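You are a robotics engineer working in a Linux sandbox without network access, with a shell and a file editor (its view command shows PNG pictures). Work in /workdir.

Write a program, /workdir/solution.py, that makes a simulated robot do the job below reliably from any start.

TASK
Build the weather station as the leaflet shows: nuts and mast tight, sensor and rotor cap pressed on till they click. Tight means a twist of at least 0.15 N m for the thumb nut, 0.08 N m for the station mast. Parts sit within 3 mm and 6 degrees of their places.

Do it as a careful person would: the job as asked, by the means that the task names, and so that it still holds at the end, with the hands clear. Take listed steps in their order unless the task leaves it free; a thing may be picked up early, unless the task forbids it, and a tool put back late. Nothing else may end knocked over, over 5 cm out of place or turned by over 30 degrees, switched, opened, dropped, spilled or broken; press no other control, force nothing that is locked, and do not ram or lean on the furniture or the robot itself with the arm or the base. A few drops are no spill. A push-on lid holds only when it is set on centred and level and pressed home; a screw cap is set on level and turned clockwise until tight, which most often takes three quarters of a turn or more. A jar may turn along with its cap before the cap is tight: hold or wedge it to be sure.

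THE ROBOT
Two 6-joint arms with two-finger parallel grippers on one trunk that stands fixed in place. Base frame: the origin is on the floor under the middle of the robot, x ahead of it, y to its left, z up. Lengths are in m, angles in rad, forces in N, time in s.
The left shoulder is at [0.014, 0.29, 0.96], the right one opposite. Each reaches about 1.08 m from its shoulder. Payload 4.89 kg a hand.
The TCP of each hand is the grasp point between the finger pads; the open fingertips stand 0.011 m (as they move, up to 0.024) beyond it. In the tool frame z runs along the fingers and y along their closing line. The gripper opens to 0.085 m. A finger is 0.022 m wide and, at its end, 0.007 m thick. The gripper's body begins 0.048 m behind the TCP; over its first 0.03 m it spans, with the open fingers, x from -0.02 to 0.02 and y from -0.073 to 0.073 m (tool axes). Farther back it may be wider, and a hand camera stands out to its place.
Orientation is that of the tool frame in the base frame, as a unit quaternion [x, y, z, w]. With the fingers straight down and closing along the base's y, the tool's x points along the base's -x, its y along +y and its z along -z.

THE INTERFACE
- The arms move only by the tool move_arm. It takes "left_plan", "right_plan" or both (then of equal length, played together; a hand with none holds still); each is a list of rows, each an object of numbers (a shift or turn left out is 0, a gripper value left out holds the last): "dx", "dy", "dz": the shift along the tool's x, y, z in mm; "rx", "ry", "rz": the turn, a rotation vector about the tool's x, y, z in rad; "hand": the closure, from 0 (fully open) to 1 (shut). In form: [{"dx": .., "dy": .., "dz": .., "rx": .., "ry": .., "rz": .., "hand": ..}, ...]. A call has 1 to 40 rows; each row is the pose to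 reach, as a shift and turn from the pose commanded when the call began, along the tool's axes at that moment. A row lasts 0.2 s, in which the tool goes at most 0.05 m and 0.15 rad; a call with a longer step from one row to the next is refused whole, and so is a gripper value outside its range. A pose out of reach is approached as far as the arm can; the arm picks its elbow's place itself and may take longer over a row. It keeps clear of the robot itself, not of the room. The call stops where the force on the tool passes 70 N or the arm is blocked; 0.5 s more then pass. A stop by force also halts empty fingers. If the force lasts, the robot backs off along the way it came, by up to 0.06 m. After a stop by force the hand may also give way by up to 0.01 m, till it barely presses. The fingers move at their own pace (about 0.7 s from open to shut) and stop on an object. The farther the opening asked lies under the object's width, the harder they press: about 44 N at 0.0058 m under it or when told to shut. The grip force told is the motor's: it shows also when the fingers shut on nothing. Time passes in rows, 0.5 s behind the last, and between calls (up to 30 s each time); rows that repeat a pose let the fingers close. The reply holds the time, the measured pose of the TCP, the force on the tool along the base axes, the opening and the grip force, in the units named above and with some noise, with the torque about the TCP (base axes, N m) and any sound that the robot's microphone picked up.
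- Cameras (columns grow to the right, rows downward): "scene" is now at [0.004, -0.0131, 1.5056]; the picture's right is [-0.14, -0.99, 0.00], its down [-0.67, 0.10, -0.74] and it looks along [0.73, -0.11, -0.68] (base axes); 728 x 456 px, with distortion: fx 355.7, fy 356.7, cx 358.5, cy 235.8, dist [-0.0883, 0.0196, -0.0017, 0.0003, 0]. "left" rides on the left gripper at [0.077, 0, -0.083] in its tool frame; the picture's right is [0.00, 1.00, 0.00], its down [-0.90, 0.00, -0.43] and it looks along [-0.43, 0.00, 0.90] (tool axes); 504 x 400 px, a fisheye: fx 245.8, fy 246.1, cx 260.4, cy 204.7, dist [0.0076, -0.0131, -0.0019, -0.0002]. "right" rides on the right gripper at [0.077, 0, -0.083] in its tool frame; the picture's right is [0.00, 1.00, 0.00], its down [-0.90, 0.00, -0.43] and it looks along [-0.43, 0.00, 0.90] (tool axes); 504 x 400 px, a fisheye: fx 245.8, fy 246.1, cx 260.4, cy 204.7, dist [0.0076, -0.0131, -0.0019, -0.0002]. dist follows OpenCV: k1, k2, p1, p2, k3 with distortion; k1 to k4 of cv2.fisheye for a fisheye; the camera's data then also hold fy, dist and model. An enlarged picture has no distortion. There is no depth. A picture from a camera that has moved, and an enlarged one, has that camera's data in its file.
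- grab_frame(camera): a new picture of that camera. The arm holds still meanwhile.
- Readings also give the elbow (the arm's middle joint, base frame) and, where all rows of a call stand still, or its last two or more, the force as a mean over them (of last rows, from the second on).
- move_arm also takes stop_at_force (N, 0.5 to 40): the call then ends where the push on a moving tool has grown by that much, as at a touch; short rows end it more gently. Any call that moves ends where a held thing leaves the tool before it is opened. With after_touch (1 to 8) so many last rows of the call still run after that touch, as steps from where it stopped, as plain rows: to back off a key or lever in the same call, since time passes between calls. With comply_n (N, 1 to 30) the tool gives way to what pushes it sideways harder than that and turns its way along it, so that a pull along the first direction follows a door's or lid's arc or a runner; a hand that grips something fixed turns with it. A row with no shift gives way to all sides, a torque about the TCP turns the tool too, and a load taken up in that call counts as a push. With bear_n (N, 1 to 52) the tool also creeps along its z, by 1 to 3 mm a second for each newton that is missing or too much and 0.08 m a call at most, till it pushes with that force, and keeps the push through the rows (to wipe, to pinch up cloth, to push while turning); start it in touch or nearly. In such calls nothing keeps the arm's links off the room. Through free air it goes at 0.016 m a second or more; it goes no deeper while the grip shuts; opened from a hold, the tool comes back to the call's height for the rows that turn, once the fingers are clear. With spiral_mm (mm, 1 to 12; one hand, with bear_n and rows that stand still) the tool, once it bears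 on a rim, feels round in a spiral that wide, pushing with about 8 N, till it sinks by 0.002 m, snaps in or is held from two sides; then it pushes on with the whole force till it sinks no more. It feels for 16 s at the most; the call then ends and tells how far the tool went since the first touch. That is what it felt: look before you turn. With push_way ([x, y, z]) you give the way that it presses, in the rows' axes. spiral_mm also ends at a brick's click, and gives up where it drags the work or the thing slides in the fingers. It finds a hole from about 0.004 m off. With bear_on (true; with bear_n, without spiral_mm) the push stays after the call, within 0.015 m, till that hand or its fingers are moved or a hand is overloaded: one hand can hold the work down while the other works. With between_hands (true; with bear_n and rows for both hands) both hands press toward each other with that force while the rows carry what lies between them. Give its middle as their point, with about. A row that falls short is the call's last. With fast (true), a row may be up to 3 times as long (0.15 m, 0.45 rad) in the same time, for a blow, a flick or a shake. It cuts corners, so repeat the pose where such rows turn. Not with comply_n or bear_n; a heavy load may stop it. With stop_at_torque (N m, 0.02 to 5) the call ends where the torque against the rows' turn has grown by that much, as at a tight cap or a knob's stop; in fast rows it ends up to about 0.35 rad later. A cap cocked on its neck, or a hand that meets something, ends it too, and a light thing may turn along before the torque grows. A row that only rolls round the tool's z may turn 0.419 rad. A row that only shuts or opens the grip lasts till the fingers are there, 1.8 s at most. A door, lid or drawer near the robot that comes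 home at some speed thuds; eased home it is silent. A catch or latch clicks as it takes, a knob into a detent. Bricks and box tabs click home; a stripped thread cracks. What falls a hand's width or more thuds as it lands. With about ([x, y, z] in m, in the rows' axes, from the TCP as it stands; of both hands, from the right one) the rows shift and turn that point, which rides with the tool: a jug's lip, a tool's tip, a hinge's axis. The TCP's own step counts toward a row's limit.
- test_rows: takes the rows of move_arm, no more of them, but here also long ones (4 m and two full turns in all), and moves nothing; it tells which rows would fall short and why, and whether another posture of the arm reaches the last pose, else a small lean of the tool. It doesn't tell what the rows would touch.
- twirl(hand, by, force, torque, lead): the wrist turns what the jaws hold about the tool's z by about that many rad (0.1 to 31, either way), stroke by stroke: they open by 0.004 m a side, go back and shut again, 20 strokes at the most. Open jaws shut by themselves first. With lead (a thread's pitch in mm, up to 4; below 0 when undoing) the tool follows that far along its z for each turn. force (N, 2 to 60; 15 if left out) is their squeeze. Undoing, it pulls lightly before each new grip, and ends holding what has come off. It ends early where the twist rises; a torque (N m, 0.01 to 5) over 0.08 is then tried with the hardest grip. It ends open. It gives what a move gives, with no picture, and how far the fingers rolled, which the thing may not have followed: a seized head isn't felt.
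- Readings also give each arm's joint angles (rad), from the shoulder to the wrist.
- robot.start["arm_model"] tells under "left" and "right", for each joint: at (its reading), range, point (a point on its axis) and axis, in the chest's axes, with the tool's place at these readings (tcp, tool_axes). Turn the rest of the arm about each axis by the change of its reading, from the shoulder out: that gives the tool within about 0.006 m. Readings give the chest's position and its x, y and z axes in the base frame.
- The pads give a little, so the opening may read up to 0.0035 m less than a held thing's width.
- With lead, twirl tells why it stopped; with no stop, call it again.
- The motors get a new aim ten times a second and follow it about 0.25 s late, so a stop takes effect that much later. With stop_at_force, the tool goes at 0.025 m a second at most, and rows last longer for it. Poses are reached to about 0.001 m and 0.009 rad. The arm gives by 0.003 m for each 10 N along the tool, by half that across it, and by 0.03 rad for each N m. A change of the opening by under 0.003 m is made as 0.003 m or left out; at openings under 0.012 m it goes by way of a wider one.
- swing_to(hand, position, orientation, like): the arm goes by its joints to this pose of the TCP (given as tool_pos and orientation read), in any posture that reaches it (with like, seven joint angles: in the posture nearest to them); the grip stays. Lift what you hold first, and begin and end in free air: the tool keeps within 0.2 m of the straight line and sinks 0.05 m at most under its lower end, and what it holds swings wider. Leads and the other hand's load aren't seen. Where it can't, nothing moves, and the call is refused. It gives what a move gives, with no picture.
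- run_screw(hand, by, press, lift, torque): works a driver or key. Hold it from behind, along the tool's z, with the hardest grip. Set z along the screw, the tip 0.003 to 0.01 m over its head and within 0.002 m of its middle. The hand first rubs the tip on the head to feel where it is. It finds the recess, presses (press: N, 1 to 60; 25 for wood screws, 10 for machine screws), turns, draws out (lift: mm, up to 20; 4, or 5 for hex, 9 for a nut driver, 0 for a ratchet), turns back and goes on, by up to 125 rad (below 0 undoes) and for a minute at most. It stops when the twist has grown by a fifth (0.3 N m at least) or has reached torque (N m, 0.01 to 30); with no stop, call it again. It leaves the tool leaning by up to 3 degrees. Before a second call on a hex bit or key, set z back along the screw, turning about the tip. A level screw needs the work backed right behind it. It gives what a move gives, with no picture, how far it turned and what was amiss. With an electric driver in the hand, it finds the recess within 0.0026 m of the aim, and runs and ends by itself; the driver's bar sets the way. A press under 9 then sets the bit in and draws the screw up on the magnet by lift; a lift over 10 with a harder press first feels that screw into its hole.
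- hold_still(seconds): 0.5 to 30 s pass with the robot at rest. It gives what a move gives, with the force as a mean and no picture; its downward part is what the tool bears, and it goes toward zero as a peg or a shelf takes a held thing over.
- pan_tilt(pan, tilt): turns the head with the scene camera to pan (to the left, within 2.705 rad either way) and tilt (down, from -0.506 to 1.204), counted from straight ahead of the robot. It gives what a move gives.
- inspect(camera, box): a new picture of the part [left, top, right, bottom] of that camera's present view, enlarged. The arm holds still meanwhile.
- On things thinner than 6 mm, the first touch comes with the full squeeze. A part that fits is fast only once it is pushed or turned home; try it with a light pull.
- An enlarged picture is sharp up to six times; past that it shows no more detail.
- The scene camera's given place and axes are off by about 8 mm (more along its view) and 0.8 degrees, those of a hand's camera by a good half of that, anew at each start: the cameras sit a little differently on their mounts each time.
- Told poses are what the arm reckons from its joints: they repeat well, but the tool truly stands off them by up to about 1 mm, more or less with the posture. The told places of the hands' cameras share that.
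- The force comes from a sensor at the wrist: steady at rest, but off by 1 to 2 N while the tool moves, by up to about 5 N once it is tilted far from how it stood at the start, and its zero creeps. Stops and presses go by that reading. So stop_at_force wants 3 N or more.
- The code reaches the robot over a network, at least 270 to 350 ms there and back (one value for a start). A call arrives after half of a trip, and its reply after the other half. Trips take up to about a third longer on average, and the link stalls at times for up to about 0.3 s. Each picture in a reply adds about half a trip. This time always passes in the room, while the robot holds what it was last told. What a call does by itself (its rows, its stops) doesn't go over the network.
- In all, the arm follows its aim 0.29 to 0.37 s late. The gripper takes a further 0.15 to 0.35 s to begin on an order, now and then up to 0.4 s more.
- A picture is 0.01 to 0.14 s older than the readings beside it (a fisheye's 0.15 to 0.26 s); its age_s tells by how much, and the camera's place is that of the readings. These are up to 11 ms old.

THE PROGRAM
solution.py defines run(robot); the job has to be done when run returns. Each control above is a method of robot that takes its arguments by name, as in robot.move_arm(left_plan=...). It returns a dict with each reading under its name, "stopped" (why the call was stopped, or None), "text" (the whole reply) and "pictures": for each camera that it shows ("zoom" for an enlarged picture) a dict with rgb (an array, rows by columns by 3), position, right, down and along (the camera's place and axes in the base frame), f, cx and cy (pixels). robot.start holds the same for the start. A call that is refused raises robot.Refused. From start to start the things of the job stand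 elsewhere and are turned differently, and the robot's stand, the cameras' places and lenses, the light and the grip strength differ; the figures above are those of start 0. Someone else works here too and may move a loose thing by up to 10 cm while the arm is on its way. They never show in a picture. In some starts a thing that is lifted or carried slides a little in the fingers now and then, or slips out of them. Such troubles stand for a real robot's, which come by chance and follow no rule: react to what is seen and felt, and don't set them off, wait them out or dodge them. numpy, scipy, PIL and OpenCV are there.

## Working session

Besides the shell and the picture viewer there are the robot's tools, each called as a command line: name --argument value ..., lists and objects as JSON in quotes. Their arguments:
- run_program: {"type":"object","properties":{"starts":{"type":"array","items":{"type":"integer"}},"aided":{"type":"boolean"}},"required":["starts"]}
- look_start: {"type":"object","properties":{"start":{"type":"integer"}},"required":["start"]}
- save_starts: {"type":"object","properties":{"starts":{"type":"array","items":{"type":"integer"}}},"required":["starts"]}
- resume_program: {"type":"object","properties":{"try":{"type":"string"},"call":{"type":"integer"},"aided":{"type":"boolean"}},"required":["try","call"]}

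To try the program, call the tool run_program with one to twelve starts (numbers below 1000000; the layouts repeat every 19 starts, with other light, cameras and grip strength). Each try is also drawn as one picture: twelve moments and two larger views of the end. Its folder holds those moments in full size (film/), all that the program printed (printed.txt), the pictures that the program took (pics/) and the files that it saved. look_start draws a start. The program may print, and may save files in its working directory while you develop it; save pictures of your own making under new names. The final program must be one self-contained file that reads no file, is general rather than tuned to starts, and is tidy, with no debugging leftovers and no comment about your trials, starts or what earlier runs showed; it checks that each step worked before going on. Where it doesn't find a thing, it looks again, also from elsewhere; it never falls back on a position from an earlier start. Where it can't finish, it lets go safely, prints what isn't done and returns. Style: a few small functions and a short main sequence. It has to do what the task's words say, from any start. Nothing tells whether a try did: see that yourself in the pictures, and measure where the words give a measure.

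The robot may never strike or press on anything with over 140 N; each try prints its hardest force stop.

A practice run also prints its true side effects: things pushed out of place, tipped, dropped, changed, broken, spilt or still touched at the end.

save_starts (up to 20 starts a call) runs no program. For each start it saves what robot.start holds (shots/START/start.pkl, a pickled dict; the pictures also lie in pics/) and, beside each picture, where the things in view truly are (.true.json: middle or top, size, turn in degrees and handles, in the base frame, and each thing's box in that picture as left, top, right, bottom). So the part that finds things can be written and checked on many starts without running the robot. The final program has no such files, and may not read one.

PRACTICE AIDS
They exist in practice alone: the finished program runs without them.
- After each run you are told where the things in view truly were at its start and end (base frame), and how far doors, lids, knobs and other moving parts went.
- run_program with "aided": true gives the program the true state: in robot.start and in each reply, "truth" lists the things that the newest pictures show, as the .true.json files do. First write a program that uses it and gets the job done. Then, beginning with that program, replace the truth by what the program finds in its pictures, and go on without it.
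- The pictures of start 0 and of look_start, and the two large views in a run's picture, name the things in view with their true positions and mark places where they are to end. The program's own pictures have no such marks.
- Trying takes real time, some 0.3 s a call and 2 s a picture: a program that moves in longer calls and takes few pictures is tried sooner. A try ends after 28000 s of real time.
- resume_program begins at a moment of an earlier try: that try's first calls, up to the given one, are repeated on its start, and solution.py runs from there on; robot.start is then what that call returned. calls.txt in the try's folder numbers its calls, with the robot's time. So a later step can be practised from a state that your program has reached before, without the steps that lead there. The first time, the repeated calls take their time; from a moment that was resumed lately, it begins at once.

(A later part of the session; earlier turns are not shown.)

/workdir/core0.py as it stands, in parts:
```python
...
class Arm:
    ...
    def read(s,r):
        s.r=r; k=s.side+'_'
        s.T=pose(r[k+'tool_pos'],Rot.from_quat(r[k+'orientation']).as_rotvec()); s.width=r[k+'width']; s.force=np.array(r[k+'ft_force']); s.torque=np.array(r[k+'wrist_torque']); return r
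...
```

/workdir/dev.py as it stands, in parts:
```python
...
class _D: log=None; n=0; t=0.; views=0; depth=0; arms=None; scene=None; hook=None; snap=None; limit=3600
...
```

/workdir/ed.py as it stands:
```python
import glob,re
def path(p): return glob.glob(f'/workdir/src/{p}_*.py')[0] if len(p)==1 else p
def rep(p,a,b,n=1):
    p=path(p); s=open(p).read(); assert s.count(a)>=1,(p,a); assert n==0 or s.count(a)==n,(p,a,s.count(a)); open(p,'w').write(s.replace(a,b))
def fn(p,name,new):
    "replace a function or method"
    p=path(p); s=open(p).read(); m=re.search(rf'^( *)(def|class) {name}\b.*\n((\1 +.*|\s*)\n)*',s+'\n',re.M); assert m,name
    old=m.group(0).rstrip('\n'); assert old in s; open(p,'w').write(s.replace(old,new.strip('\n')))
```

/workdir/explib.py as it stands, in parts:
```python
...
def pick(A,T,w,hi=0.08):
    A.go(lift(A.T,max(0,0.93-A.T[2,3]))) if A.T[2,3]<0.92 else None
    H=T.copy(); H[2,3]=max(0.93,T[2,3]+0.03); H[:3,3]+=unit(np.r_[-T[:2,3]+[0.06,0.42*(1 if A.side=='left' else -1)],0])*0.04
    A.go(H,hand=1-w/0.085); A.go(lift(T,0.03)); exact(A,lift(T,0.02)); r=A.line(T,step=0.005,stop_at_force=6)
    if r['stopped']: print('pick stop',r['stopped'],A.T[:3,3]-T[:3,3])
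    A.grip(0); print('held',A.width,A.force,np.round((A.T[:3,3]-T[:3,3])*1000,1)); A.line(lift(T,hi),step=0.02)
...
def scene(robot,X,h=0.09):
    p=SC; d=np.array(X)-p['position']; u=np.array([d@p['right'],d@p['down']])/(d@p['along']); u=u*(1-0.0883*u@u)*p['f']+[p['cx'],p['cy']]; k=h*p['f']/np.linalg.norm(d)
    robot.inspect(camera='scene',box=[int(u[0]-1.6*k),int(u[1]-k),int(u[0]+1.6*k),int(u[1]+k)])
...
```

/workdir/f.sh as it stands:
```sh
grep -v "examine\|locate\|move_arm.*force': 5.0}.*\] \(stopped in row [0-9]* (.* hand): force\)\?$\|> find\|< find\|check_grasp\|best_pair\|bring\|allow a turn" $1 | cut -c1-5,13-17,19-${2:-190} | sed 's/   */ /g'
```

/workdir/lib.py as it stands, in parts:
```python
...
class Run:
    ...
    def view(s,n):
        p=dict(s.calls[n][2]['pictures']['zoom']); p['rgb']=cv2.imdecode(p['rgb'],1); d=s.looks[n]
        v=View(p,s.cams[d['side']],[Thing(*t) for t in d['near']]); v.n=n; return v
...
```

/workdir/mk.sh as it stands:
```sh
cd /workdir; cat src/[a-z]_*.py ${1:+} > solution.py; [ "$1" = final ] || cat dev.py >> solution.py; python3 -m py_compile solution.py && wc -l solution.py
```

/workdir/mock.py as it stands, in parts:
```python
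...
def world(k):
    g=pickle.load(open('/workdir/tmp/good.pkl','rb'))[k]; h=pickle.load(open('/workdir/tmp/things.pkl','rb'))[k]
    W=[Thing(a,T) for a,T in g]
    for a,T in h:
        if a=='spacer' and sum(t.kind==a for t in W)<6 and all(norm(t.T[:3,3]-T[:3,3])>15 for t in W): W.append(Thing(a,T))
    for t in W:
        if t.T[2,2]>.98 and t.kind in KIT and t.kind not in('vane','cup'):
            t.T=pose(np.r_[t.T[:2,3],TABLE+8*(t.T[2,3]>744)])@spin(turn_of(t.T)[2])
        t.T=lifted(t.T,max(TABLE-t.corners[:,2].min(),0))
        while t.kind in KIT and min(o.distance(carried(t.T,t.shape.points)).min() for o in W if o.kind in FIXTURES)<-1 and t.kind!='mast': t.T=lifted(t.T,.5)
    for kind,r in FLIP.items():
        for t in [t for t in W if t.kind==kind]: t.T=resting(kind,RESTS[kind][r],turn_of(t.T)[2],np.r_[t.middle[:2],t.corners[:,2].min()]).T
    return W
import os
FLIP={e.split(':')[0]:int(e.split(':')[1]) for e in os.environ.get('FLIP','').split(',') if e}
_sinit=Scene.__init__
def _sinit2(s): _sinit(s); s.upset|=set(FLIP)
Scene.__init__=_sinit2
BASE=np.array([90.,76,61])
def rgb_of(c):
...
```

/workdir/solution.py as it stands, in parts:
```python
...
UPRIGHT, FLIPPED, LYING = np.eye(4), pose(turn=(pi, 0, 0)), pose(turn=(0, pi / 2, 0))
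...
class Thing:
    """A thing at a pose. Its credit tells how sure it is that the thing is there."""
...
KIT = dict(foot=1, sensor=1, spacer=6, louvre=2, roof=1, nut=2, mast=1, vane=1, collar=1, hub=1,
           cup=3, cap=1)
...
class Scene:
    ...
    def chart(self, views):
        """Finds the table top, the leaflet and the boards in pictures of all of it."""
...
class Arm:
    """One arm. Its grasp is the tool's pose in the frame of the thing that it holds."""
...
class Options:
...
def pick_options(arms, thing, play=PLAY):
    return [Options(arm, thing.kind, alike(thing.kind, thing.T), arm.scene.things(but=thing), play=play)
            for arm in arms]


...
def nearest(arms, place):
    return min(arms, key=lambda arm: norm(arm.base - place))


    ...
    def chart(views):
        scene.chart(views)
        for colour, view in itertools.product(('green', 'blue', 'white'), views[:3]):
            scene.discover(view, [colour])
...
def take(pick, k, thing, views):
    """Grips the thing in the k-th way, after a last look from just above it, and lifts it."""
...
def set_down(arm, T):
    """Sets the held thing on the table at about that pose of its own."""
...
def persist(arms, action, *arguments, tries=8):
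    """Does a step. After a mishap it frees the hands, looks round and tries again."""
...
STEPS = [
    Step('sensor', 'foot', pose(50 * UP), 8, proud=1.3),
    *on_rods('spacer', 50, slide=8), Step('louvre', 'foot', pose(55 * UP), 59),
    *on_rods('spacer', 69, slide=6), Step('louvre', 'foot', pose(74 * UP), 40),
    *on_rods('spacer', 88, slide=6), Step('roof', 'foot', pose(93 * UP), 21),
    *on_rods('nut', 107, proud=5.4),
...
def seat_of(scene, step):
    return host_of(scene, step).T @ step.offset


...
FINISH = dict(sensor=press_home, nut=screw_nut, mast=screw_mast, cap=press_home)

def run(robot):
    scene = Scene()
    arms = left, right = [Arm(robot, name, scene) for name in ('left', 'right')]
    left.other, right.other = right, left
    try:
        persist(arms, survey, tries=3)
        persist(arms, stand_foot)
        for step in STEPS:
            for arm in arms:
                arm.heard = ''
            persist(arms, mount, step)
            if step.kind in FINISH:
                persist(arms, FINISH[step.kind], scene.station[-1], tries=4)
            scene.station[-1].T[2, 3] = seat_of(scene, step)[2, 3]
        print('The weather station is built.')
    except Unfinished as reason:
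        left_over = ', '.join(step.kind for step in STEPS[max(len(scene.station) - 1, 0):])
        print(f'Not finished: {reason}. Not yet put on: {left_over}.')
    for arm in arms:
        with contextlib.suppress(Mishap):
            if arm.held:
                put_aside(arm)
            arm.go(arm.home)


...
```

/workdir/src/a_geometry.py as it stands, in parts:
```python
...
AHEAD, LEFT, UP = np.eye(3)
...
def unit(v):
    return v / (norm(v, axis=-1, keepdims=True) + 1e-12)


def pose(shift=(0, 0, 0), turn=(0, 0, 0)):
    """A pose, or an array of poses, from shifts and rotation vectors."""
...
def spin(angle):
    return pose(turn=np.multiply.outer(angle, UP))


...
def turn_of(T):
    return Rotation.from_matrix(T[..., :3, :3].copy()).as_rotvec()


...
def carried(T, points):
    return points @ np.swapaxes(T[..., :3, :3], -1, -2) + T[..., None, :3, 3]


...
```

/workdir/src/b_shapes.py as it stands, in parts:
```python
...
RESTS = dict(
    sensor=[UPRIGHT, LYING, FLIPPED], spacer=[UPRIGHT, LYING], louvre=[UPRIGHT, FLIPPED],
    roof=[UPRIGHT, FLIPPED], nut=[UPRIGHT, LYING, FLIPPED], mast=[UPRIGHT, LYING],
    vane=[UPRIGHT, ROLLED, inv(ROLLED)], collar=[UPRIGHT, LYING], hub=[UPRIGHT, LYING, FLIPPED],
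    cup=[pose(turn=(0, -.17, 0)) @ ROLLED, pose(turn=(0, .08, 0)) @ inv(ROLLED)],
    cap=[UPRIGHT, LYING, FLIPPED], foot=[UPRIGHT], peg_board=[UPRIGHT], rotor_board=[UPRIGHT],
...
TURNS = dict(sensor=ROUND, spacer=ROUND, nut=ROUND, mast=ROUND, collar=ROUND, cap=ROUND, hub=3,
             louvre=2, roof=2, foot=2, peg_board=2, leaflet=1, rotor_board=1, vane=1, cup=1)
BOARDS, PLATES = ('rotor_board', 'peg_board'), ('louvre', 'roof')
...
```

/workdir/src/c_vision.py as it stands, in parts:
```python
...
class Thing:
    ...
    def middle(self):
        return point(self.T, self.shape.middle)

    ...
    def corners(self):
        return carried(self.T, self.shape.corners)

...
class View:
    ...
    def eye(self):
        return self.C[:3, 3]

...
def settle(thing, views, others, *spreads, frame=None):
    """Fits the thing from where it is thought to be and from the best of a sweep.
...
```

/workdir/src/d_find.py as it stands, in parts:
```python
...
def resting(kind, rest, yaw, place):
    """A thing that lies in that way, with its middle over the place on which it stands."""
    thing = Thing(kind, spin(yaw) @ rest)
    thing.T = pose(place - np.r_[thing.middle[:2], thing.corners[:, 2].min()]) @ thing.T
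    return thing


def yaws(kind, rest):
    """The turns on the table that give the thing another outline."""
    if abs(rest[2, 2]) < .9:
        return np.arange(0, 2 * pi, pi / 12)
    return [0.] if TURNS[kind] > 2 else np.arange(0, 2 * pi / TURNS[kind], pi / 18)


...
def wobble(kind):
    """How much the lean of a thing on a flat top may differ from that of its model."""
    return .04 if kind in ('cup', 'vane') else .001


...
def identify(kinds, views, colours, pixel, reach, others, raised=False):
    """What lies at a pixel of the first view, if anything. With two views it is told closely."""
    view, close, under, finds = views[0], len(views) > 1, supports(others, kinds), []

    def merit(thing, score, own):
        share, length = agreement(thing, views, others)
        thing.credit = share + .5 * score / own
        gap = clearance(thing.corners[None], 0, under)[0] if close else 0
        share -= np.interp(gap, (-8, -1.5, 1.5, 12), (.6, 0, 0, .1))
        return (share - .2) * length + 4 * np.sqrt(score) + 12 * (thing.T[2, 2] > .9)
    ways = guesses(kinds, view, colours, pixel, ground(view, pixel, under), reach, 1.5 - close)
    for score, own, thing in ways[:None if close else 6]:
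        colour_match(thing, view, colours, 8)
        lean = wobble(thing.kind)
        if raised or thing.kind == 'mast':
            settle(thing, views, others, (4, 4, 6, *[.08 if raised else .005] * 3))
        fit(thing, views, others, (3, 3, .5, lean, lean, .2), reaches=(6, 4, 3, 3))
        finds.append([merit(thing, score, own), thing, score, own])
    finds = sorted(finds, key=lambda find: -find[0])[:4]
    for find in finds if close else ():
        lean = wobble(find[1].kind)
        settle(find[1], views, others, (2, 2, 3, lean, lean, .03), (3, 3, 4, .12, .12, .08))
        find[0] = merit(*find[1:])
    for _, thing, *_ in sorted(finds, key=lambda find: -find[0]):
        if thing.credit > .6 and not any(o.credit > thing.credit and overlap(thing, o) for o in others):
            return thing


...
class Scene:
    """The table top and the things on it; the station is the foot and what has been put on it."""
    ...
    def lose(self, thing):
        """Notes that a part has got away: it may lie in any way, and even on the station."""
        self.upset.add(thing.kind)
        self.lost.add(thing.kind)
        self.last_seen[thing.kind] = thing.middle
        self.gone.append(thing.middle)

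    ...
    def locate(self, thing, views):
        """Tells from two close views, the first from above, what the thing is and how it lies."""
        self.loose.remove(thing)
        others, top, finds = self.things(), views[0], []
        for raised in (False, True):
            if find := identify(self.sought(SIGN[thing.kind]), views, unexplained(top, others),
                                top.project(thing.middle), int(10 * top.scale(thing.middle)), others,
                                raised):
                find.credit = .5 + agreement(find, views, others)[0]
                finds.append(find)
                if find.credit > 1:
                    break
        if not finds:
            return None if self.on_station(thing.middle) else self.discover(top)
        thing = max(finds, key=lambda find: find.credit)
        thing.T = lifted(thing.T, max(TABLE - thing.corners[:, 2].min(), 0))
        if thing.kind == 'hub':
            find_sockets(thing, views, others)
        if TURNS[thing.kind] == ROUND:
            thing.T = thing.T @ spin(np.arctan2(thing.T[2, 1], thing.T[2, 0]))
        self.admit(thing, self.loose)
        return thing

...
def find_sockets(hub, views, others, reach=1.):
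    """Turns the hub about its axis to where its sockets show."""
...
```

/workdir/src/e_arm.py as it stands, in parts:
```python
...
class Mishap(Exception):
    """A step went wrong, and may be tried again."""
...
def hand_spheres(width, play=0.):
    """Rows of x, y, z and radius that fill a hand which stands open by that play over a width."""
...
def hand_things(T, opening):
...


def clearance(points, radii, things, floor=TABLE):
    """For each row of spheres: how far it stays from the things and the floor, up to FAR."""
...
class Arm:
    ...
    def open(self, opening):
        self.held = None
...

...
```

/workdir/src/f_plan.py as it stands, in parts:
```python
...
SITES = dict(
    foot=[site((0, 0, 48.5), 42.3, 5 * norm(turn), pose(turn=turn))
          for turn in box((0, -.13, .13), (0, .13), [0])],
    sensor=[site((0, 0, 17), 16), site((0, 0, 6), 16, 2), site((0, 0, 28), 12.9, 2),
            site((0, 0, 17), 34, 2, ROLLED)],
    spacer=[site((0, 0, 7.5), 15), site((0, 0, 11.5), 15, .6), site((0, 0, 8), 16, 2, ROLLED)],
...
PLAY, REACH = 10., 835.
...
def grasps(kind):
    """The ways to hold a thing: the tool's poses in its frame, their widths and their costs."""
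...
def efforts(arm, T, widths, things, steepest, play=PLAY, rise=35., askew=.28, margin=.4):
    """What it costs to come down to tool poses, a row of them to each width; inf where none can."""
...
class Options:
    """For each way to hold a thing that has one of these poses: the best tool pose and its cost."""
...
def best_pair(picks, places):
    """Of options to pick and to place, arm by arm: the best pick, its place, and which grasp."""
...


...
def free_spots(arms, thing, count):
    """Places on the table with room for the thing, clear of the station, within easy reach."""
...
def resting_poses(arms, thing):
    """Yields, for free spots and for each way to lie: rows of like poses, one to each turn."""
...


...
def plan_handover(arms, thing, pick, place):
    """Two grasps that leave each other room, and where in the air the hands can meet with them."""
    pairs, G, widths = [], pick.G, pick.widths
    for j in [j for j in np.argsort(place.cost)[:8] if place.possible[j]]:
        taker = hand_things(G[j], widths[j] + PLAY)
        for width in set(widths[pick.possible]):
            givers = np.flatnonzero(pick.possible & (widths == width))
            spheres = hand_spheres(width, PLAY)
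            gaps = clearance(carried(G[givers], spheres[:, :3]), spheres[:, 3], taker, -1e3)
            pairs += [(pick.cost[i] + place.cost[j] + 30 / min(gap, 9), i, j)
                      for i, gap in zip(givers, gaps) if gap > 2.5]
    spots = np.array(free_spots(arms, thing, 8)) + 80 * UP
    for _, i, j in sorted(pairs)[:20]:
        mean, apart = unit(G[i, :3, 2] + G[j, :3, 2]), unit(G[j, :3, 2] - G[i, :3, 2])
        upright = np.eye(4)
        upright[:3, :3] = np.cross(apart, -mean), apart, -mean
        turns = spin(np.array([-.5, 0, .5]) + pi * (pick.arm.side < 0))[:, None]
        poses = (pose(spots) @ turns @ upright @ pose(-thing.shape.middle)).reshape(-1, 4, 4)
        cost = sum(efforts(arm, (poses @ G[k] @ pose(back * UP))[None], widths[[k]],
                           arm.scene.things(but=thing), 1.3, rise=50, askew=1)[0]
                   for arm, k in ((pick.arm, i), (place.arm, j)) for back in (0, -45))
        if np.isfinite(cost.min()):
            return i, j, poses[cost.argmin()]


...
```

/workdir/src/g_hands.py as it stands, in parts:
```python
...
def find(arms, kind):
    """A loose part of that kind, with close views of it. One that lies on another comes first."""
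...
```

```bash
cd /workdir && python3 - <<'E'
from ed import *
fn('f','plan_relay','''
def plan_relay(thing, picks, users, uses):
    """How to set a thing down within its users' reach.

    If that can be done it will lie ready for a use, or else ready to be turned right side up.
    """
    things, rows = users[0].scene.things(but=thing), list(resting_poses(users, thing))

    def options(poses, holds):
        return [Options(hold.arm, thing.kind, poses.reshape(-1, 4, 4), things, wanted=hold.possible)
                for hold in holds]

    def costs(poses, holds):
        return np.min([(new.costs + hold.cost[:, None]).min(0).reshape(len(poses), -1).min(1)
                       for new, hold in zip(options(poses, holds), holds)], 0) if holds else 0

    def aims():
        yield uses
        yield [Options(arm, thing.kind, rows[0].reshape(-1, 4, 4), things) for arm in users]
        yield ()
    placing = functools.cache(lambda k: costs(rows[k], picks))
    for aim in aims():
        for k, poses in enumerate(rows):
            if np.isfinite(placing(k).min()):
                total = placing(k) + costs(poses, aim)
                if np.isfinite(total.min()):
                    return best_pair(picks, options(poses[total.argmin()], picks))
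''')
E
export OMP_NUM_THREADS=1; (FLIP=nut:2,hub:2,cap:2,sensor:2 timeout 570 python3 mock.py 1 > tmp/l1.txt 2>&1 & FLIP=roof:1,vane:1,mast:1 timeout 570 python3 mock.py 3 > tmp/l2.txt 2>&1; wait); cat tmp/l1.txt tmp/l2.txt | cut -c1-700; for k in 1 3; do grep "plan_relay\|plan_hand\|plan_rake" tmp/mock$k.txt | cut -c1-200 | head -24 | sed 's/   */ /g'; done
```

```text
1 on:15 cpu 165 the hub is not on its seat. | Not finished: no hub is to be found. Not yet put on: hub, cup, cup, cup, cap. | calls 738 t 1808 cpu 165 mem 364 ['DROP hub 191.4']
3 on:7 cpu 91 the louvre is not on its seat. | Not finished: no louvre is to be found. Not yet put on: louvre, spacer, spacer, roof, nut, nut, mast, vane, collar, hub, cup, cup, cup, cap. | calls 434 t 944 cpu 92 mem 316 ["HIT {'hand hits table'}", 'spiral sensor 2.01', 'grip off centre spacer 2.0', 'grip off centre spacer -3.4', 'grip off centre spacer -3.1', 'spiral louvre 3.01']
 82 158.8 21.4 = plan_relay sensor(791.7,199.7,41.2 up-1.00 c1.30) (left:103 right:87) (left) (left:94 right:94) -> (left:103 left:9 166)
 182 357.7 52.0 = plan_relay spacer(826.9,152.8,16.4 up0.00 c1.28) (left:150 right:4) (left) (left:75 right:75) -> (left:150 left:136 42)
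 261 518.1 73.9 = plan_relay spacer(966.9,205.7,7.6 up0.00 c1.36) (left:58 right:0) (left) (left:75 right:75) -> (left:58 left:56 463)
 338 673.2 97.7 = plan_relay nut(625.3,137.4,13.8 up-1.00 c1.24) (left:21 right:21) (left) (left:8 right:8) -> (right:21 right:1 316)
 358 718.4 101.4 = plan_relay nut(614.2,131.5,12.5 up-0.00 c1.29) (left:120 right:45) (left) (left:8 right:8) -> (left:120 left:1 10)
 398 889.6 111.2 = plan_relay nut(981.9,292.5,13.8 up-1.00 c1.27) (left:13 right:0) (left) (left:8 right:8) -> (left:13 left:1 316)
 414 918.9 114.7 = plan_relay nut(890.1,323.5,12.5 up-0.00 c1.38) (left:124 right:0) (left) (left:8 right:8) -> (left:124 left:1 10)
 546 1350.7 138.1 = plan_relay hub(823.5,-229.6,15.8 up-1.00 c1.47) (left:3 right:129) (right) (left:356 right:392) -> (right:129 right:12 814)
 71 135.8 20.5 = plan_relay louvre(703.4,-137.8,2.3 up1.00 c1.02) (left:228 right:330) (right) () -> (right:330 right:170 372)
 115 221.2 31.7 = plan_relay sensor(935.1,89.0,7.9 up-0.00 c1.26) (left:11 right:24) (left) (left:94 right:94) -> (left:11 left:11 125)
```

```bash
cd /workdir && ./f.sh tmp/mock1.txt 200 | awk '$1>=540 && $1<=585' | head -30; sed -n '57,69p' mock.py | cut -c1-200 | grep -n hook; grep -n hook mock.py | cut -c1-100
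```

```text
 540 134.6 settle collar(689.0,-129.2,175.7 up1.00) (v540) moved [0.2, -0.0, -0.3] turn [0.0, -0.0, 0.8] share 0.90
 540 134.7 = is_seated collar#15 (v540) -> True
 540 134.7> mount hub#16
 540 134.7 > look_over hub#16
 542 135.1 settle mast(688.9,-129.2,107.1 up1.00) (v542) moved [0.2, -0.0, 0.1] turn [0.0, 0.0, -0.0] share 0.86
 542 135.1 < look_over -> False
 546 136.1 settle hub(823.5,-229.6,15.7 up-1.00 c1.42) (v544 v546) moved [0.0, -0.0, -0.0] turn [0.0, -0.0, -0.4] share 0.97
 546 136.4 settle hub(823.5,-229.6,-0.3 up1.00 c1.18) (v544 v546) moved [0.0, -0.0, -0.1] turn [0.0, -0.0, -0.3] share 0.72
 546 137.6 > relay hub(823.5,-229.6,15.8 up-1.00 c1.47) (v544 v546) (right) (left:356 right:392)
 546 138.1 = plan_relay hub(823.5,-229.6,15.8 up-1.00 c1.47) (left:3 right:129) (right) (left:356 right:392) -> (right:129 right:12 814)
 546 138.1 > take right:129 814 hub(823.5,-229.6,15.8 up-1.00 c1.47) (v544 v546)
 548 138.6 settle hub(823.4,-229.5,16.0 up-1.00 c1.47) (v544 v546 v548) moved [-0.1, 0.1, 0.2] turn [-0.0, 0.0, 0.1] share 0.94
 550 138.6 = touch right [822.9,-231.9,26.6 lean0.52] -> 0.04
 552 138.7 > set_down right [845.0,-233.0,25.8 lean1.57]
 555 139.3 settle hub(845.0,-232.7,55.4 up0.00) (v555) moved [0.0, 0.4, -0.3] turn [0.2, -0.0, 0.0] share 0.96
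 557 139.3 [move_arm right {'stop_at_force': 5.0}] z=27.2 w=49.2 F=[0, 0, 0] force
 557 139.3 = touch right [845.0,-244.0,22.6 lean1.05] -> 4.58
 563 140.3 settle hub(845.0,-217.5,24.7 up0.00 c1.36) (v561 v563) moved [0.0, -0.0, -0.0] turn [-0.0, -0.0, 0.0] share 0.95
 563 140.5 settle hub(845.0,-233.5,24.7 up-0.00 c1.23) (v561 v563) moved [0.0, -0.0, -0.0] turn [-0.0, -0.0, 0.0] share 0.82
 563 141.4 > take right:181 754 hub(845.0,-217.5,24.7 up0.00 c1.45) (v561 v563)
 565 141.8 settle hub(845.0,-217.3,25.1 up0.00 c1.45) (v561 v563 v565) moved [-0.1, 0.2, 0.4] turn [0.0, 0.0, -0.0] share 0.83
 567 141.8 = touch right [845.5,-232.5,29.5 lean1.05] -> 0.04
 571 142.5 settle hub(689.4,-129.1,240.0 up1.00) (v571) moved [0.5, 0.3, -0.2] turn [-0.0, 0.1, -0.0] share 0.77
 571 142.6 settle mast(687.9,-129.6,107.2 up1.00) (v571) moved [-1.0, -0.4, 0.2] turn [0.0, -0.0, 0.0] share 0.90
 571 142.6 > lower right hub#16 [683.3,-131.6,209.4 lean0.53]
 573 142.7 = touch right [683.3,-131.6,206.4 lean0.52] -> 0.12
 573 142.7 < lower -> True
 573 142.7 MOCK DROP hub 191.4
 576 143.2 settle hub(687.8,-129.4,193.9 up1.00) (v576) moved [-0.1, 0.1, -0.1] turn [-0.0, 0.0, -0.2] share 0.14
 576 143.3 = is_seated hub#16 (v576) -> None
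```

```bash
cd /workdir && python3 - <<'E'
from ed import *
rep('d','''        lean = wobble(find[1].kind)
        settle(find[1], views, others, (2, 2, 3, lean, lean, .03), (3, 3, 4, .12, .12, .08))
''','''        thing, lean = find[1], wobble(find[1].kind)
        settle(thing, views, others, (2, 2, 3, lean, lean, .03), (3, 3, 4, .12, .12, .08))
        if thing.kind == 'hub':
            find_sockets(thing, views, others)
''')
rep('d','''        if thing.kind == 'hub':
            find_sockets(thing, views, others)
        if TURNS''','''        if TURNS''')
rep('mock.py',"""    for kind,r in FLIP.items():
        for t in [t for t in W if t.kind==kind]: t.T=resting(kind,RESTS[kind][r],turn_of(t.T)[2],np.r_[t.middle[:2],t.corners[:,2].min()]).T
""","")
rep('mock.py',"""_sinit=Scene.__init__
def _sinit2(s): _sinit(s); s.upset|=set(FLIP)
Scene.__init__=_sinit2
""","""def _flip(name,a,k):
    if name=='mount' and (kind:=a[1].kind) in FLIP:
        r=FLIP.pop(kind)
        for t in [t for t in m.W if t.kind==kind]:
            t.T=resting(kind,RESTS[kind][r],m.rng.random()*6,np.r_[t.middle[:2],t.corners[:,2].min()]).T
            _D.scene.loose[:]=[o for o in _D.scene.loose if norm(o.middle-t.middle)>15]; _D.scene.lose(t); _D.scene.lost.clear()
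        raise Mishap('flipped')
_D.hook=_flip
""")
E
export OMP_NUM_THREADS=1; (FLIP=louvre:1,hub:2,cap:2 timeout 570 python3 mock.py 1 > tmp/l1.txt 2>&1 & FLIP=roof:1,vane:1,mast:1,hub:1,cap:1 timeout 570 python3 mock.py 3 > tmp/l2.txt 2>&1; wait); cat tmp/l1.txt tmp/l2.txt | cut -c1-700; for k in 1 3; do grep "plan_relay\|plan_hand\|plan_rake" tmp/mock$k.txt | cut -c1-200 | head -14 | sed 's/   */ /g'; done
```

```text
1 on:3 cpu 494 flipped. | the louvre could not be brought to its seat.x7 | Not finished: the louvre could not be brought to its seat. Not yet put on: louvre, spacer, spacer, louvre, spacer, spacer, roof, nut, nut, mast, vane, collar, hub, cup, cup, cup, cap. | calls 668 t 1416 cpu 495 mem 300 []
3 on:7 cpu 97 the louvre is not on its seat. | Not finished: no louvre is to be found. Not yet put on: louvre, spacer, spacer, roof, nut, nut, mast, vane, collar, hub, cup, cup, cup, cap. | calls 435 t 944 cpu 98 mem 336 ["HIT {'hand hits table'}", 'spiral sensor 2.5', 'grip off centre spacer 2.1', 'grip off centre spacer -2.9', 'spiral spacer 6.04', 'grip off centre spacer -2.1']
 143 283.3 43.5 = plan_handover louvre(715.1,38.7,14.1 up-1.00 c1.49) left:330 right:360 -> None
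 143 283.3 43.6 = plan_handover louvre(715.1,38.7,14.1 up-1.00 c1.49) right:266 left:360 -> None
 143 283.3 57.8 = plan_relay louvre(715.1,38.7,14.1 up-1.00 c1.49) (left:330 right:266) (left) (left:360 right:360) -> (right:266 right:266 48)
 161 324.2 61.7 = plan_handover louvre(665.0,60.0,14.0 up-1.00 c1.49) left:330 right:360 -> None
 161 324.2 61.9 = plan_handover louvre(665.0,60.0,14.0 up-1.00 c1.49) right:278 left:360 -> None
 161 324.2 77.1 = plan_relay louvre(665.0,60.0,14.0 up-1.00 c1.49) (left:330 right:278) (left) (left:360 right:360) -> (right:278 right:278 48)
 179 363.8 80.8 = plan_handover louvre(664.9,60.0,14.1 up-1.00 c1.49) left:330 right:360 -> None
 179 363.8 80.9 = plan_handover louvre(664.9,60.0,14.1 up-1.00 c1.49) right:278 left:360 -> None
 179 363.8 95.3 = plan_relay louvre(664.9,60.0,14.1 up-1.00 c1.49) (left:330 right:278) (left) (left:360 right:360) -> (right:278 right:278 48)
 197 403.5 99.1 = plan_handover louvre(664.9,60.0,14.2 up-1.00 c1.49) left:330 right:360 -> None
 197 403.5 99.3 = plan_handover louvre(664.9,60.0,14.2 up-1.00 c1.49) right:278 left:360 -> None
 197 403.5 114.4 = plan_relay louvre(664.9,60.0,14.2 up-1.00 c1.49) (left:330 right:278) (left) (left:360 right:360) -> (right:278 right:278 48)
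 219 447.7 118.7 = plan_handover louvre(664.9,60.0,14.2 up-1.00 c1.49) left:330 right:360 -> None
 219 447.7 118.8 = plan_handover louvre(664.9,60.0,14.2 up-1.00 c1.49) right:278 left:360 -> None
 71 135.2 25.0 = plan_relay louvre(703.4,-137.7,2.3 up1.00 c1.03) (left:228 right:330) (right) () -> (right:330 right:170 372)
 115 220.6 36.5 = plan_relay sensor(935.1,89.0,7.9 up-0.00 c1.26) (left:12 right:24) (left) (left:94 right:94) -> (left:12 left:12 125)
```

```bash
cd /workdir && ./f.sh tmp/mock3.txt 260 | head -24; grep "discover" runs/021_start*/log.txt runs/023_start117/log.txt | grep 117 | head -4 | cut -c1-250
```

```text
 0 0.7> survey 
 9 3.2 discover +foot(857.0,-174.9,-0.2 up1.00 c1.30)
 9 3.4 discover +roof(880.1,27.7,0.1 up1.00 c1.16)
 9 3.7 discover +louvre(695.2,51.0,0.1 up1.00 c1.01)
 9 3.9 discover +louvre(689.0,-135.1,0.2 up1.00 c1.04)
 9 4.0 > calibrate right
 35 7.5 > calibrate left
 56 14.0 discover +foot(865.2,-174.1,-0.4 up1.00 c1.05)
 56 14.2 discover +roof(878.7,23.1,0.0 up1.00 c1.18)
 56 14.5 discover +louvre(694.9,46.5,0.0 up1.00 c1.02)
 56 14.7 discover +louvre(698.2,-134.0,0.1 up1.00 c1.11)
 56 15.0 discover +cup(716.5,-603.8,7.7 up-0.02 c1.13)
 56 15.5 discover +vane(954.9,-516.8,-0.2 up1.00 c1.18) +cup(979.8,-396.9,5.7 up-0.00 c1.12) +cap(937.9,-312.9,-0.1 up1.00 c1.20)
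 56 15.8 settle mast(844.9,-519.4,5.1 up1.00) (v31) moved [3.5, -1.3, -2.8] turn [-0.7, 0.6, -0.0] share 0.71
 56 15.9 discover +mast(844.9,-519.4,5.1 up1.00 c0.88)
 56 16.4 discover +collar(740.6,-244.6,-0.1 up1.00 c1.06) +hub(653.2,-291.0,-0.2 up1.00 c1.24) +spacer(777.9,-59.9,-0.0 up1.00 c1.09)
 56 16.8 discover +cup(966.1,-190.7,6.8 up0.01 c1.14) +spacer(984.9,-7.2,-0.1 up1.00 c1.10) +spacer(941.9,-7.6,-0.0 up1.00 c1.10)
 56 17.1 discover +nut(642.4,182.0,0.0 up1.00 c1.28) +spacer(817.6,-33.1,0.0 up1.00 c1.21)
 56 17.3 discover +sensor(935.1,89.0,7.9 up-0.00 c0.97)
 56 17.5 discover +nut(1014.5,275.8,-0.0 up1.00 c1.27)
 56 17.7 discover +spacer(628.8,265.8,0.0 up1.00 c1.19) +spacer(641.9,299.5,0.0 up1.00 c1.13)
 61 18.7 settle mast(847.2,-520.7,2.5 up1.00) (v59 v61) moved [0.2, 0.5, -5.4] turn [1.0, -0.9, -0.0] share 0.64
 61 19.1 settle mast(847.2,-520.7,2.7 up1.00 c1.11) (v59 v61) moved [-0.0, -0.0, 0.1] turn [0.0, -0.0, 0.2] share 0.66
 61 19.2> stand_foot 
runs/023_start117/log.txt:   9   24.3   2.6     discover +foot(871.6,-174.0,0.3 up1.00 c1.20)
runs/023_start117/log.txt:   9   24.3   2.8     discover +roof(879.3,19.9,0.1 up1.00 c1.23)
runs/023_start117/log.txt:   9   24.3   3.2     discover +louvre(695.5,42.7,0.1 up1.00 c1.04)
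runs/023_start117/log.txt:   9   24.3   3.4     discover +louvre(704.3,-133.2,0.1 up1.00 c1.06)
```

```bash
cd /workdir && cat > tmp/v.py <<'E'
__name__='x'
exec(open('/workdir/mock.py').read())
for t in world(3):
    if t.kind in PLATES+('foot',)+BOARDS: print(t.kind,t.T[:3,3].round(1),turn_of(t.T).round(2))
R=Run(117)
for t in R.things(sorted(R.looks)[30]):
    if t.kind in PLATES+('foot',)+BOARDS: print('  real',t.kind,t.T[:3,3].round(1),turn_of(t.T).round(2))
E
python3 tmp/v.py; grep -i "louvre" runs/023_start117/log.txt | head -8 | cut -c1-170
```

```text
rotor_board [ 794.4 -419.3  740.1] [-0.   -0.   -0.05]
peg_board [791.2 200.5 740. ] [ 0.    0.   -3.14]
foot [ 868.1 -176.   740. ] [0.   0.   1.65]
roof [879.  23. 740.] [0.   0.   1.42]
louvre [ 702.1 -136.6  748. ] [0.   0.   2.82]
louvre [695.1  46.1 740. ] [0.   0.   1.55]
  real rotor_board [ 794.8 -419.6  739.9] [-0.   -0.   -0.05]
  real peg_board [790.8 200.3 739.9] [ 0.   -0.    3.14]
  real roof [879.8  22.8 740. ] [0.   0.   1.43]
  real louvre [696.6  46.  740. ] [0.   0.   1.55]
  real louvre [ 703.8 -136.1  740.1] [ 0.   -0.    2.81]
  real foot [ 868.4 -176.6  740. ] [-0.   -0.    1.64]
   9   24.3   3.2     discover +louvre(695.5,42.7,0.1 up1.00 c1.04)
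   9   24.3   3.4     discover +louvre(704.3,-133.2,0.1 up1.00 c1.06)
  56  130.9   9.5     discover +louvre(696.6,46.0,0.0 up1.00 c1.04)
  56  130.9   9.6     discover +louvre(703.8,-136.1,0.1 up1.00 c1.15)
  65  157.3  14.3   = plan_site  foot(868.4,-176.6,0.0 up1.00 c1.29) -> ([685.0,-120.0,0.0 lean3.14] (louvre(703.8,-136.1,0.1 up1.00 c1.15)))
  67  162.1  14.7   = plan_site  foot(868.4,-176.6,0.0 up1.00 c1.29) -> ([685.0,-120.0,0.0 lean3.14] (louvre(703.8,-136.1,0.1 up1.00 c1.15)))
  67  162.1  14.7   > examine  louvre(703.8,-136.1,0.1 up1.00 c1.15)
  71  168.5  15.6       settle louvre(702.0,-136.3,-0.3 up1.00 c1.19) (v69 v71) moved [-0.0, 0.0, -0.1] turn [0.0, -0.0, 0.0] share 0.78
```

```bash
cd /workdir && python3 - <<'E'
from ed import *
rep('f','''    pairs, G, widths = [], pick.G, pick.widths
    for j in [j for j in np.argsort(place.cost)[:8] if place.possible[j]]:
''','''    pairs, G, widths = [], pick.G, pick.widths
    opposed = (-G[:, :3, 2] @ G[:, :3, 2].T - .3).clip(0)
    costs = pick.cost[:, None] + place.cost + 30 * opposed
    for j in [j for j in np.argsort(costs.min(0))[:8] if place.possible[j]]:
''')
rep('f','''            pairs += [(pick.cost[i] + place.cost[j] + 30 / min(gap, 9), i, j)
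''','''            pairs += [(costs[i, j] + 30 / min(gap, 9), i, j)
''')
rep('mock.py',"TABLE+8*(t.T[2,3]>744)","TABLE+8*(t.T[2,3]>744 and t.kind not in PLATES)")
E
cat > tmp/v.py <<'E'
exec(open('/workdir/lib.py').read())
for k in SITES: print(k,len(grasps(k)[0]),end='; ')
E
python3 tmp/v.py; export OMP_NUM_THREADS=1; (FLIP=louvre:1,hub:2,cap:2 timeout 560 python3 mock.py 1 > tmp/l1.txt 2>&1 & FLIP=roof:1,vane:1,mast:1,hub:1,cap:1 timeout 560 python3 mock.py 3 > tmp/l2.txt 2>&1; wait); cat tmp/l1.txt tmp/l2.txt | cut -c1-700; for k in 1 3; do grep "plan_relay\|plan_hand\|plan_rake" tmp/mock$k.txt | cut -c1-200 | head -12 | sed 's/   */ /g'; done
```

```text
foot 560; sensor 672; spacer 504; louvre 2904; nut 336; mast 280; vane 1012; collar 504; hub 1344; cup 1798; cap 168; roof 3004; 1 on:20 cpu 160 flipped.x3 | The weather station is built. | calls 684 t 1656 cpu 161 mem 380 ["HIT {'hand hits spacer[-7.0, 36.0, -34.0, 12.0]'}", "HIT {'hand hits spacer[-7.0, 30.0, -34.0, 12.0]'}"]
3 on:20 cpu 164 flipped.x5 | The weather station is built. | calls 726 t 1690 cpu 164 mem 387 []
 143 283.3 41.1 = plan_handover louvre(715.1,38.7,14.1 up-1.00 c1.49) left:330 right:360 -> (893 1340 [740.0,51.9,80.9 lean1.44])
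 174 353.5 50.9 = plan_relay spacer(826.9,152.7,16.3 up0.00 c1.30) (left:150 right:4) (left) (left:75 right:75) -> (left:150 left:136 42)
 234 480.6 66.7 = plan_handover louvre(685.8,348.0,14.1 up-1.00 c1.37) left:330 right:692 -> (2617 116 [646.9,230.7,77.3 lean1.96])
 267 552.3 73.9 = plan_relay spacer(966.9,205.7,7.5 up-0.00 c1.36) (left:58 right:0) (left) (left:75 right:75) -> (left:58 left:56 463)
 370 856.8 100.9 = plan_relay nut(981.8,292.6,0.1 up1.00 c1.35) (left:18 right:0) (left) (left:8 right:8) -> (left:18 left:18 131)
 507 1291.3 124.6 = plan_relay hub(823.4,-229.7,16.0 up-1.00 c1.47) (left:3 right:139) (right) (left:354 right:392) -> (right:139 right:12 814)
 546 1368.2 133.8 = plan_handover cup(682.2,-241.1,8.0 up-0.00 c1.40) left:28 right:2 -> (1309 24 [630.8,104.5,66.9 lean2.61])
 579 1435.0 139.8 = plan_handover cup(677.1,-491.7,13.1 up-0.00 c1.40) left:0 right:1 -> None
 579 1435.0 140.0 = plan_handover cup(677.1,-491.7,13.1 up-0.00 c1.40) right:263 left:2 -> (1037 25 [674.1,226.5,75.5 lean2.36])
 613 1507.2 146.6 = plan_handover cup(726.6,-642.2,7.5 up-0.03 c1.40) left:0 right:2 -> None
 613 1507.2 146.8 = plan_handover cup(726.6,-642.2,7.5 up-0.03 c1.40) right:301 left:1 -> (1084 24 [854.4,12.9,75.5 lean2.36])
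 648 1583.1 154.8 = plan_relay cap(808.4,-613.5,16.3 up-1.00 c1.47) (left:0 right:27) (right) (left:26 right:26) -> (right:27 right:6 22)
 71 135.2 23.8 = plan_relay louvre(702.1,-136.6,0.1 up1.00 c1.30) (left:100 right:140) (right) () -> (right:140 right:130 372)
 115 218.8 33.8 = plan_relay sensor(935.1,89.1,7.9 up-0.00 c1.26) (left:12 right:24) (left) (left:94 right:94) -> (left:12 left:12 125)
 325 638.2 87.3 = plan_handover roof(879.0,23.0,26.0 up-1.00 c1.39) left:860 right:842 -> (1896 76 [740.0,57.9,78.3 lean1.70])
 381 845.5 98.5 = plan_relay nut(1014.5,275.8,0.5 up1.00 c1.34) (left:22 right:0) (left) (left:8 right:8) -> (left:22 left:22 131)
 426 1031.8 107.8 = plan_relay mast(882.3,-569.8,18.0 up-0.00 c1.38) (left:0 right:73) (right) (left:7 right:7) -> (right:73 right:13 109)
 500 1256.0 117.9 = plan_handover vane(972.7,-543.6,10.3 up-0.00 c1.40) left:0 right:162 -> None
 500 1256.0 118.0 = plan_handover vane(972.7,-543.6,10.3 up-0.00 c1.40) right:35 left:116 -> None
 500 1256.0 119.4 = plan_relay vane(972.7,-543.6,10.3 up-0.00 c1.40) (left:0 right:35) (right) (left:116 right:162) -> (right:35 right:13 668)
 517 1287.3 122.1 = plan_handover vane(845.8,-193.9,10.0 up0.00 c1.40) left:0 right:162 -> None
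 517 1287.3 122.3 = plan_handover vane(845.8,-193.9,10.0 up0.00 c1.40) right:21 left:116 -> (938 259 [846.5,-67.3,67.5 lean2.36])
 593 1427.7 139.7 = plan_handover cup(966.5,-190.8,8.4 up-0.01 c1.43) left:0 right:2 -> None
 593 1427.7 139.8 = plan_handover cup(966.5,-190.8,8.4 up-0.01 c1.43) right:159 left:2 -> (1084 25 [872.6,29.7,75.5 lean2.36])
```

```bash
cd /workdir && python3 - <<'E'
from ed import *
fn('f','plan_handover','''
def plan_handover(arms, thing, pick, place):
    """Two grasps that leave each other room, and where in the air the hands can meet with them."""
    pairs, G, widths = [], pick.G, pick.widths
    givers, takers = np.flatnonzero(pick.possible), np.flatnonzero(place.possible)
    opposed = (-G[takers, :3, 2] @ G[givers, :3, 2].T - .3).clip(0)
    costs = place.cost[takers, None] + pick.cost[givers] + 30 * opposed
    for k in np.argsort(costs.min(1, initial=np.inf))[:8]:
        j = takers[k]
        hand = hand_things(G[j], widths[j] + PLAY)
        for width in set(widths[givers]):
            chosen, spheres = widths[givers] == width, hand_spheres(width, PLAY)
            gaps = clearance(carried(G[givers[chosen]], spheres[:, :3]), spheres[:, 3], hand, -1e3)
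            pairs += [(cost + 30 / min(gap, 9), i, j)
                      for cost, i, gap in zip(costs[k, chosen], givers[chosen], gaps) if gap > 2.5]
    spots = np.array(free_spots(arms, thing, 8)) + 80 * UP
    for _, i, j in sorted(pairs)[:20]:
        mean, apart = unit(G[i, :3, 2] + G[j, :3, 2]), unit(G[j, :3, 2] - G[i, :3, 2])
        upright = np.eye(4)
        upright[:3, :3] = np.cross(apart, -mean), apart, -mean
        turns = spin(np.array([-.5, 0, .5]) + pi * (pick.arm.side < 0))[:, None]
        poses = (pose(spots) @ turns @ upright @ pose(-thing.shape.middle)).reshape(-1, 4, 4)
        cost = sum(efforts(arm, (poses @ G[k] @ pose(back * UP))[None], widths[[k]],
                           arm.scene.things(but=thing), 1.3, rise=50, askew=1)[0]
                   for arm, k in ((pick.arm, i), (place.arm, j)) for back in (0, -45))
        if np.isfinite(cost.min()):
            return i, j, poses[cost.argmin()]
''')
E
grep -B6 -A2 "HIT" tmp/mock1.txt | cut -c1-190 | sed 's/   */ /g' | head -24
```

```text
 283 579.4 76.5 locate +spacer(875.2,292.0,7.5 up-0.00 c1.37) -spacer(875.0,292.0,7.5 up-0.00 c1.36)
 283 579.4 76.5 < examine -> (spacer(875.2,292.0,7.5 up-0.00 c1.37) (v281 v283))
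 283 579.4 76.5 < find -> (spacer(875.2,292.0,7.5 up-0.00 c1.37) (v281 v283))
 283 579.4 77.3 = best_pair (left:145 right:0) (left:75 right:75) -> (left:145 left:75 322)
 283 579.4 77.3 > take left:145 322 spacer(875.2,292.0,7.5 up-0.00 c1.37) (v281 v283)
 285 583.6 77.7 settle spacer(875.1,291.9,7.7 up-0.00 c1.37) (v281 v283 v285) moved [-0.1, -0.1, 0.2] turn [-0.0, 0.0, -0.0] share 0.88
 286 585.1 77.8 MOCK HIT {'hand hits spacer[-7.0, 36.0, -34.0, 12.0]'}
 287 587.6 77.8 [move_arm left {'stop_at_force': 5.0}] z=23.9 w=25.0 F=[0, 0, 0] 
 287 587.6 77.8 = touch left [875.3,317.5,23.9 lean1.05] -> 0.07
 287 587.6 77.8 MOCK HIT {'hand hits spacer[-7.0, 30.0, -34.0, 12.0]'}
 289 590.8 77.8 < bring -> left
 290 596.3 78.0 > check_grasp left
```

```bash
cd /workdir && grep "discover\|forget\|locate" tmp/mock1.txt | grep spacer | awk '$1<=300' | cut -c1-230 | sed 's/   */ /g; s/ up[-0-9.]* c/ c/g' | tail -16; cat > tmp/v.py <<'E'
__name__='x'
exec(open('/workdir/mock.py').read())
print([t.middle.round().tolist() for t in world(1) if t.kind=='spacer'])
E
python3 tmp/v.py
```

```text
 56 112.0 15.8 discover +nut(625.3,137.4,-0.0 c1.25) +spacer(836.9,63.0,0.0 c1.20) +spacer(827.1,153.0,15.4 c1.16) +spacer(676.2,125.4,0.0 c1.16)
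 56 112.0 16.2 discover +vane(999.1,-73.6,-0.1 c1.20) +spacer(966.8,205.6,7.4 c1.20) +spacer(1030.7,80.8,-0.0 c1.17)
 56 112.0 16.6 discover +nut(981.9,292.6,-0.0 c1.28) +spacer(837.8,359.4,0.0 c1.19)
 96 190.8 28.0 locate +spacer(836.8,62.9,0.1 c1.37) -spacer(836.9,63.0,0.0 c1.20)
 115 225.3 32.9 locate +spacer(676.3,125.3,0.1 c1.37) -spacer(676.2,125.4,0.0 c1.16)
 174 353.5 47.2 locate +spacer(826.9,152.7,16.3 c1.30) -spacer(827.1,153.0,15.4 c1.16)
 192 390.2 54.0 locate +spacer(789.0,53.1,7.5 c1.38) -spacer(789.0,53.1,7.2 c1.30)
 214 441.1 60.5 locate +spacer(1030.7,80.8,0.0 c1.33) -spacer(1030.7,80.8,-0.0 c1.17)
 267 552.3 72.2 locate +spacer(966.9,205.7,7.5 c1.36) -spacer(966.8,205.6,7.4 c1.20)
 283 579.4 76.5 locate +spacer(875.2,292.0,7.5 c1.37) -spacer(875.0,292.0,7.5 c1.36)
[[840.0, 359.0, 756.0], [971.0, 213.0, 748.0], [676.0, 125.0, 748.0], [837.0, 63.0, 748.0], [831.0, 146.0, 756.0], [1031.0, 81.0, 748.0]]
```

```bash
cd /workdir && cat > resume.py <<'E'
"python3 resume.py RUN LOOK FIRST LAST [python code]: solution.py goes on from the scene of that look with STEPS[FIRST:LAST]"
import sys,zlib,base64,os
exec(open('/workdir/lib.py').read())
R=Run(sys.argv[1]); n=int(sys.argv[2]); d=R.looks[n]
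sc=Scene(); sc.chart([R.view(k) for k in sorted(R.looks)[:3]])
state=dict(groups={g:[(k,T.tolist()) for k,T in d[g]] for g in('fixtures','station','loose')},depths=np.uint8(sc.depths.clip(0,255)).tobytes(),
  cams={s:(c.error.tolist(),c.table.tolist()) for s,c in R.cams.items()},lens={s:{k:R.calls[0][2]['pictures'][s][k] for k in('f','cx','cy')} for s in R.cams})
blob=base64.b64encode(zlib.compress(pickle.dumps(state))).decode()
os.system('./mk.sh')
open('solution.py','a').write(f'''
import zlib,base64
_S=_pickle.loads(zlib.decompress(base64.b64decode("{blob}")))
def _run(robot):
    robot.start['pictures']={{s:dict(l,rgb=np.zeros((400,504,3))) for s,l in _S['lens'].items()}}
    scene=Scene(); arms=left,right=[Arm(robot,name,scene) for name in('left','right')]; left.other,right.other=right,left
    for g,ts in _S['groups'].items(): setattr(scene,g,[Thing(k,np.array(T)) for k,T in ts])
    for t in scene.loose: t.credit=1
    scene.depths=np.frombuffer(_S['depths'],np.uint8).reshape(260,560)*1.; scene.site=scene.station[0].T[:3,3]
    for a in arms: a.camera.error,a.camera.table=map(np.array,_S['cams'][a.name])
{open(sys.argv[5]).read() if len(sys.argv)>5 else ''}
    for step in STEPS[{sys.argv[3]}:{sys.argv[4]}]:
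        install(arms,step)
''')
E
python3 - <<'E'
from ed import *
rep('h','''        for step in STEPS:
            for arm in arms:
                arm.heard = ''
            persist(arms, mount, step)
            if step.kind in FINISH:
                persist(arms, FINISH[step.kind], scene.station[-1], tries=4)
            scene.station[-1].T[2, 3] = seat_of(scene, step)[2, 3]
''','''        for step in STEPS:
            install(arms, step)
''')
rep('h','''def run(robot):''','''def install(arms, step):
    """Sets the step's part on its seat and makes it fast."""
    scene = arms[0].scene
    for arm in arms:
        arm.heard = ''
    persist(arms, mount, step)
    if step.kind in FINISH:
        persist(arms, FINISH[step.kind], scene.station[-1], tries=4)
    scene.station[-1].T[2, 3] = seat_of(scene, step)[2, 3]


def run(robot):''')
E
cat > tmp/pre.py <<'E'
    scene.upset|=set(KIT)-{'foot'}
    scene.gone.append(np.array([889.,327,760]))
    def capsize(kind):
        "practice: lay a part upside down, by way of its side"
        keep=RESTS[kind]
        for rest in (LYING,FLIPPED):
            thing,views=find(arms,kind); RESTS[kind]=[rest]
            picks=pick_options(arms,thing); uses=()
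            if rest is LYING:
                rows=list(resting_poses(arms,thing)); RESTS[kind]=[FLIPPED]; P=next(resting_poses(arms,thing)); RESTS[kind]=[rest]
                uses=[Options(a,kind,P.reshape(-1,4,4),scene.things(but=thing)) for a in arms]
            plan=plan_relay(thing,picks,[nearest(arms,thing.middle)],uses); RESTS[kind]=keep
            if plan:
                pick,place,k=plan; take(pick,k,thing,views); set_down(pick.arm,place.T[k]@inv(place.G[k]))
    install(arms,STEPS[11])
    for kind in ('hub','cap'): persist(arms,lambda arms: capsize(kind))
E
python3 resume.py 115 420 12 20 tmp/pre.py; sed -n 1,3p runs/023_start115/calls.txt | cut -c1-100; sed -n 416,420p runs/023_start115/calls.txt | cut -c1-140
```

```text
1985 solution.py
1 2.9 s move_arm
2 7.8 s move_arm
3 8.1 s inspect
416 1234.1 s move_arm
417 1236.0 s move_arm
418 1240.5 s move_arm
419 1245.1 s move_arm
420 1245.5 s inspect
```

resume_program --try "023_start115" --call 419

```text
start 115: the program ran to its end; ended at 1256 s after 3 calls; force stops 0; side effects: none; picture: runs/024_start115/film.png
truly, at the start (base frame, m): station foot middle [0.691, -0.13, 0.802], turned -97.0 degrees; shield louvre middle [0.716, 0.037, 0.747], turned -5.0 degrees; shield louvre middle [0.683, 0.349, 0.747], turned 71.0 degrees; shield roof middle [0.861, -0.032, 0.753], turned 142.0 degrees; shield spacer middle [0.675, 0.125, 0.748], turned -15.0 degrees; shield spacer middle [1.031, 0.082, 0.748], turned 156.0 degrees; shield spacer middle [0.828, 0.148, 0.756], turned -165.0 degrees; shield spacer middle [0.967, 0.215, 0.748], turned 81.0 degrees; shield spacer middle [0.839, 0.064, 0.748], turned 53.0 degrees; shield spacer middle [0.838, 0.358, 0.748], turned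 -146.0 degrees; wind vane middle [1.005, -0.061, 0.754], turned -112.0 degrees; spindle collar middle [0.917, -0.286, 0.749], turned 62.0 degrees; rotor hub middle [0.825, -0.231, 0.748], turned 141.0 degrees; wind cup middle [0.671, -0.266, 0.747], turned -112.0 degrees; wind cup middle [0.738, -0.617, 0.747], turned 75.0 degrees; wind cup middle [0.665, -0.516, 0.75], turned -113.0 degrees
truly, at the end (base frame, m): station foot middle [0.69, -0.129, 0.802], turned -97.0 degrees; shield louvre middle [0.69, -0.129, 0.802], turned -97.0 degrees; shield louvre middle [0.69, -0.13, 0.821], turned -97.0 degrees; shield roof middle [0.691, -0.13, 0.846], turned -97.0 degrees; shield spacer middle [0.686, -0.167, 0.798], turned -30.0 degrees; shield spacer middle [0.685, -0.167, 0.817], turned 150.0 degrees; shield spacer middle [0.695, -0.092, 0.817], turned -166.0 degrees; shield spacer middle [0.695, -0.092, 0.836], turned 64.0 degrees; shield spacer middle [0.695, -0.092, 0.798], turned 56.0 degrees; shield spacer middle [0.686, -0.167, 0.836], turned -168.0 degrees; wind vane middle [1.005, -0.061, 0.754], turned -112.0 degrees; spindle collar middle [0.917, -0.286, 0.749], turned 62.0 degrees; rotor hub middle [0.825, -0.231, 0.748], turned 141.0 degrees; wind cup middle [0.671, -0.266, 0.747], turned -112.0 degrees; wind cup middle [0.738, -0.617, 0.747], turned 75.0 degrees; wind cup middle [0.665, -0.516, 0.75], turned -113.0 degrees
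d(view, pixel, under), reach, 1.5 - close)
  File "solution.py", line 614, in guesses
    tried.append((*colour_match(thing, view, colours, reach), thing))
                   ~~~~~~~~~~~~^^^^^^^^^^^^^^^^^^^^^^^^^^^^^
  File "solution.py", line 570, in colour_match
    score += cv2.matchTemplate(patch, mask, cv2.TM_CCORR)
             ~~~~~~~~~~~~~~~~~^^^^^^^^^^^^^^^^^^^^^^^^^^^
cv2.error: OpenCV(4.12.0) /io/opencv/modules/imgproc/src/templmatch.cpp:1168: error: (-215:Assertion failed) (depth == CV_8U || depth == CV_32F) && type == _templ.type() && _img.dims() <= 2 in function 'matchTemplate'


calls 3 t 1255 cpu 2 mem 203
```

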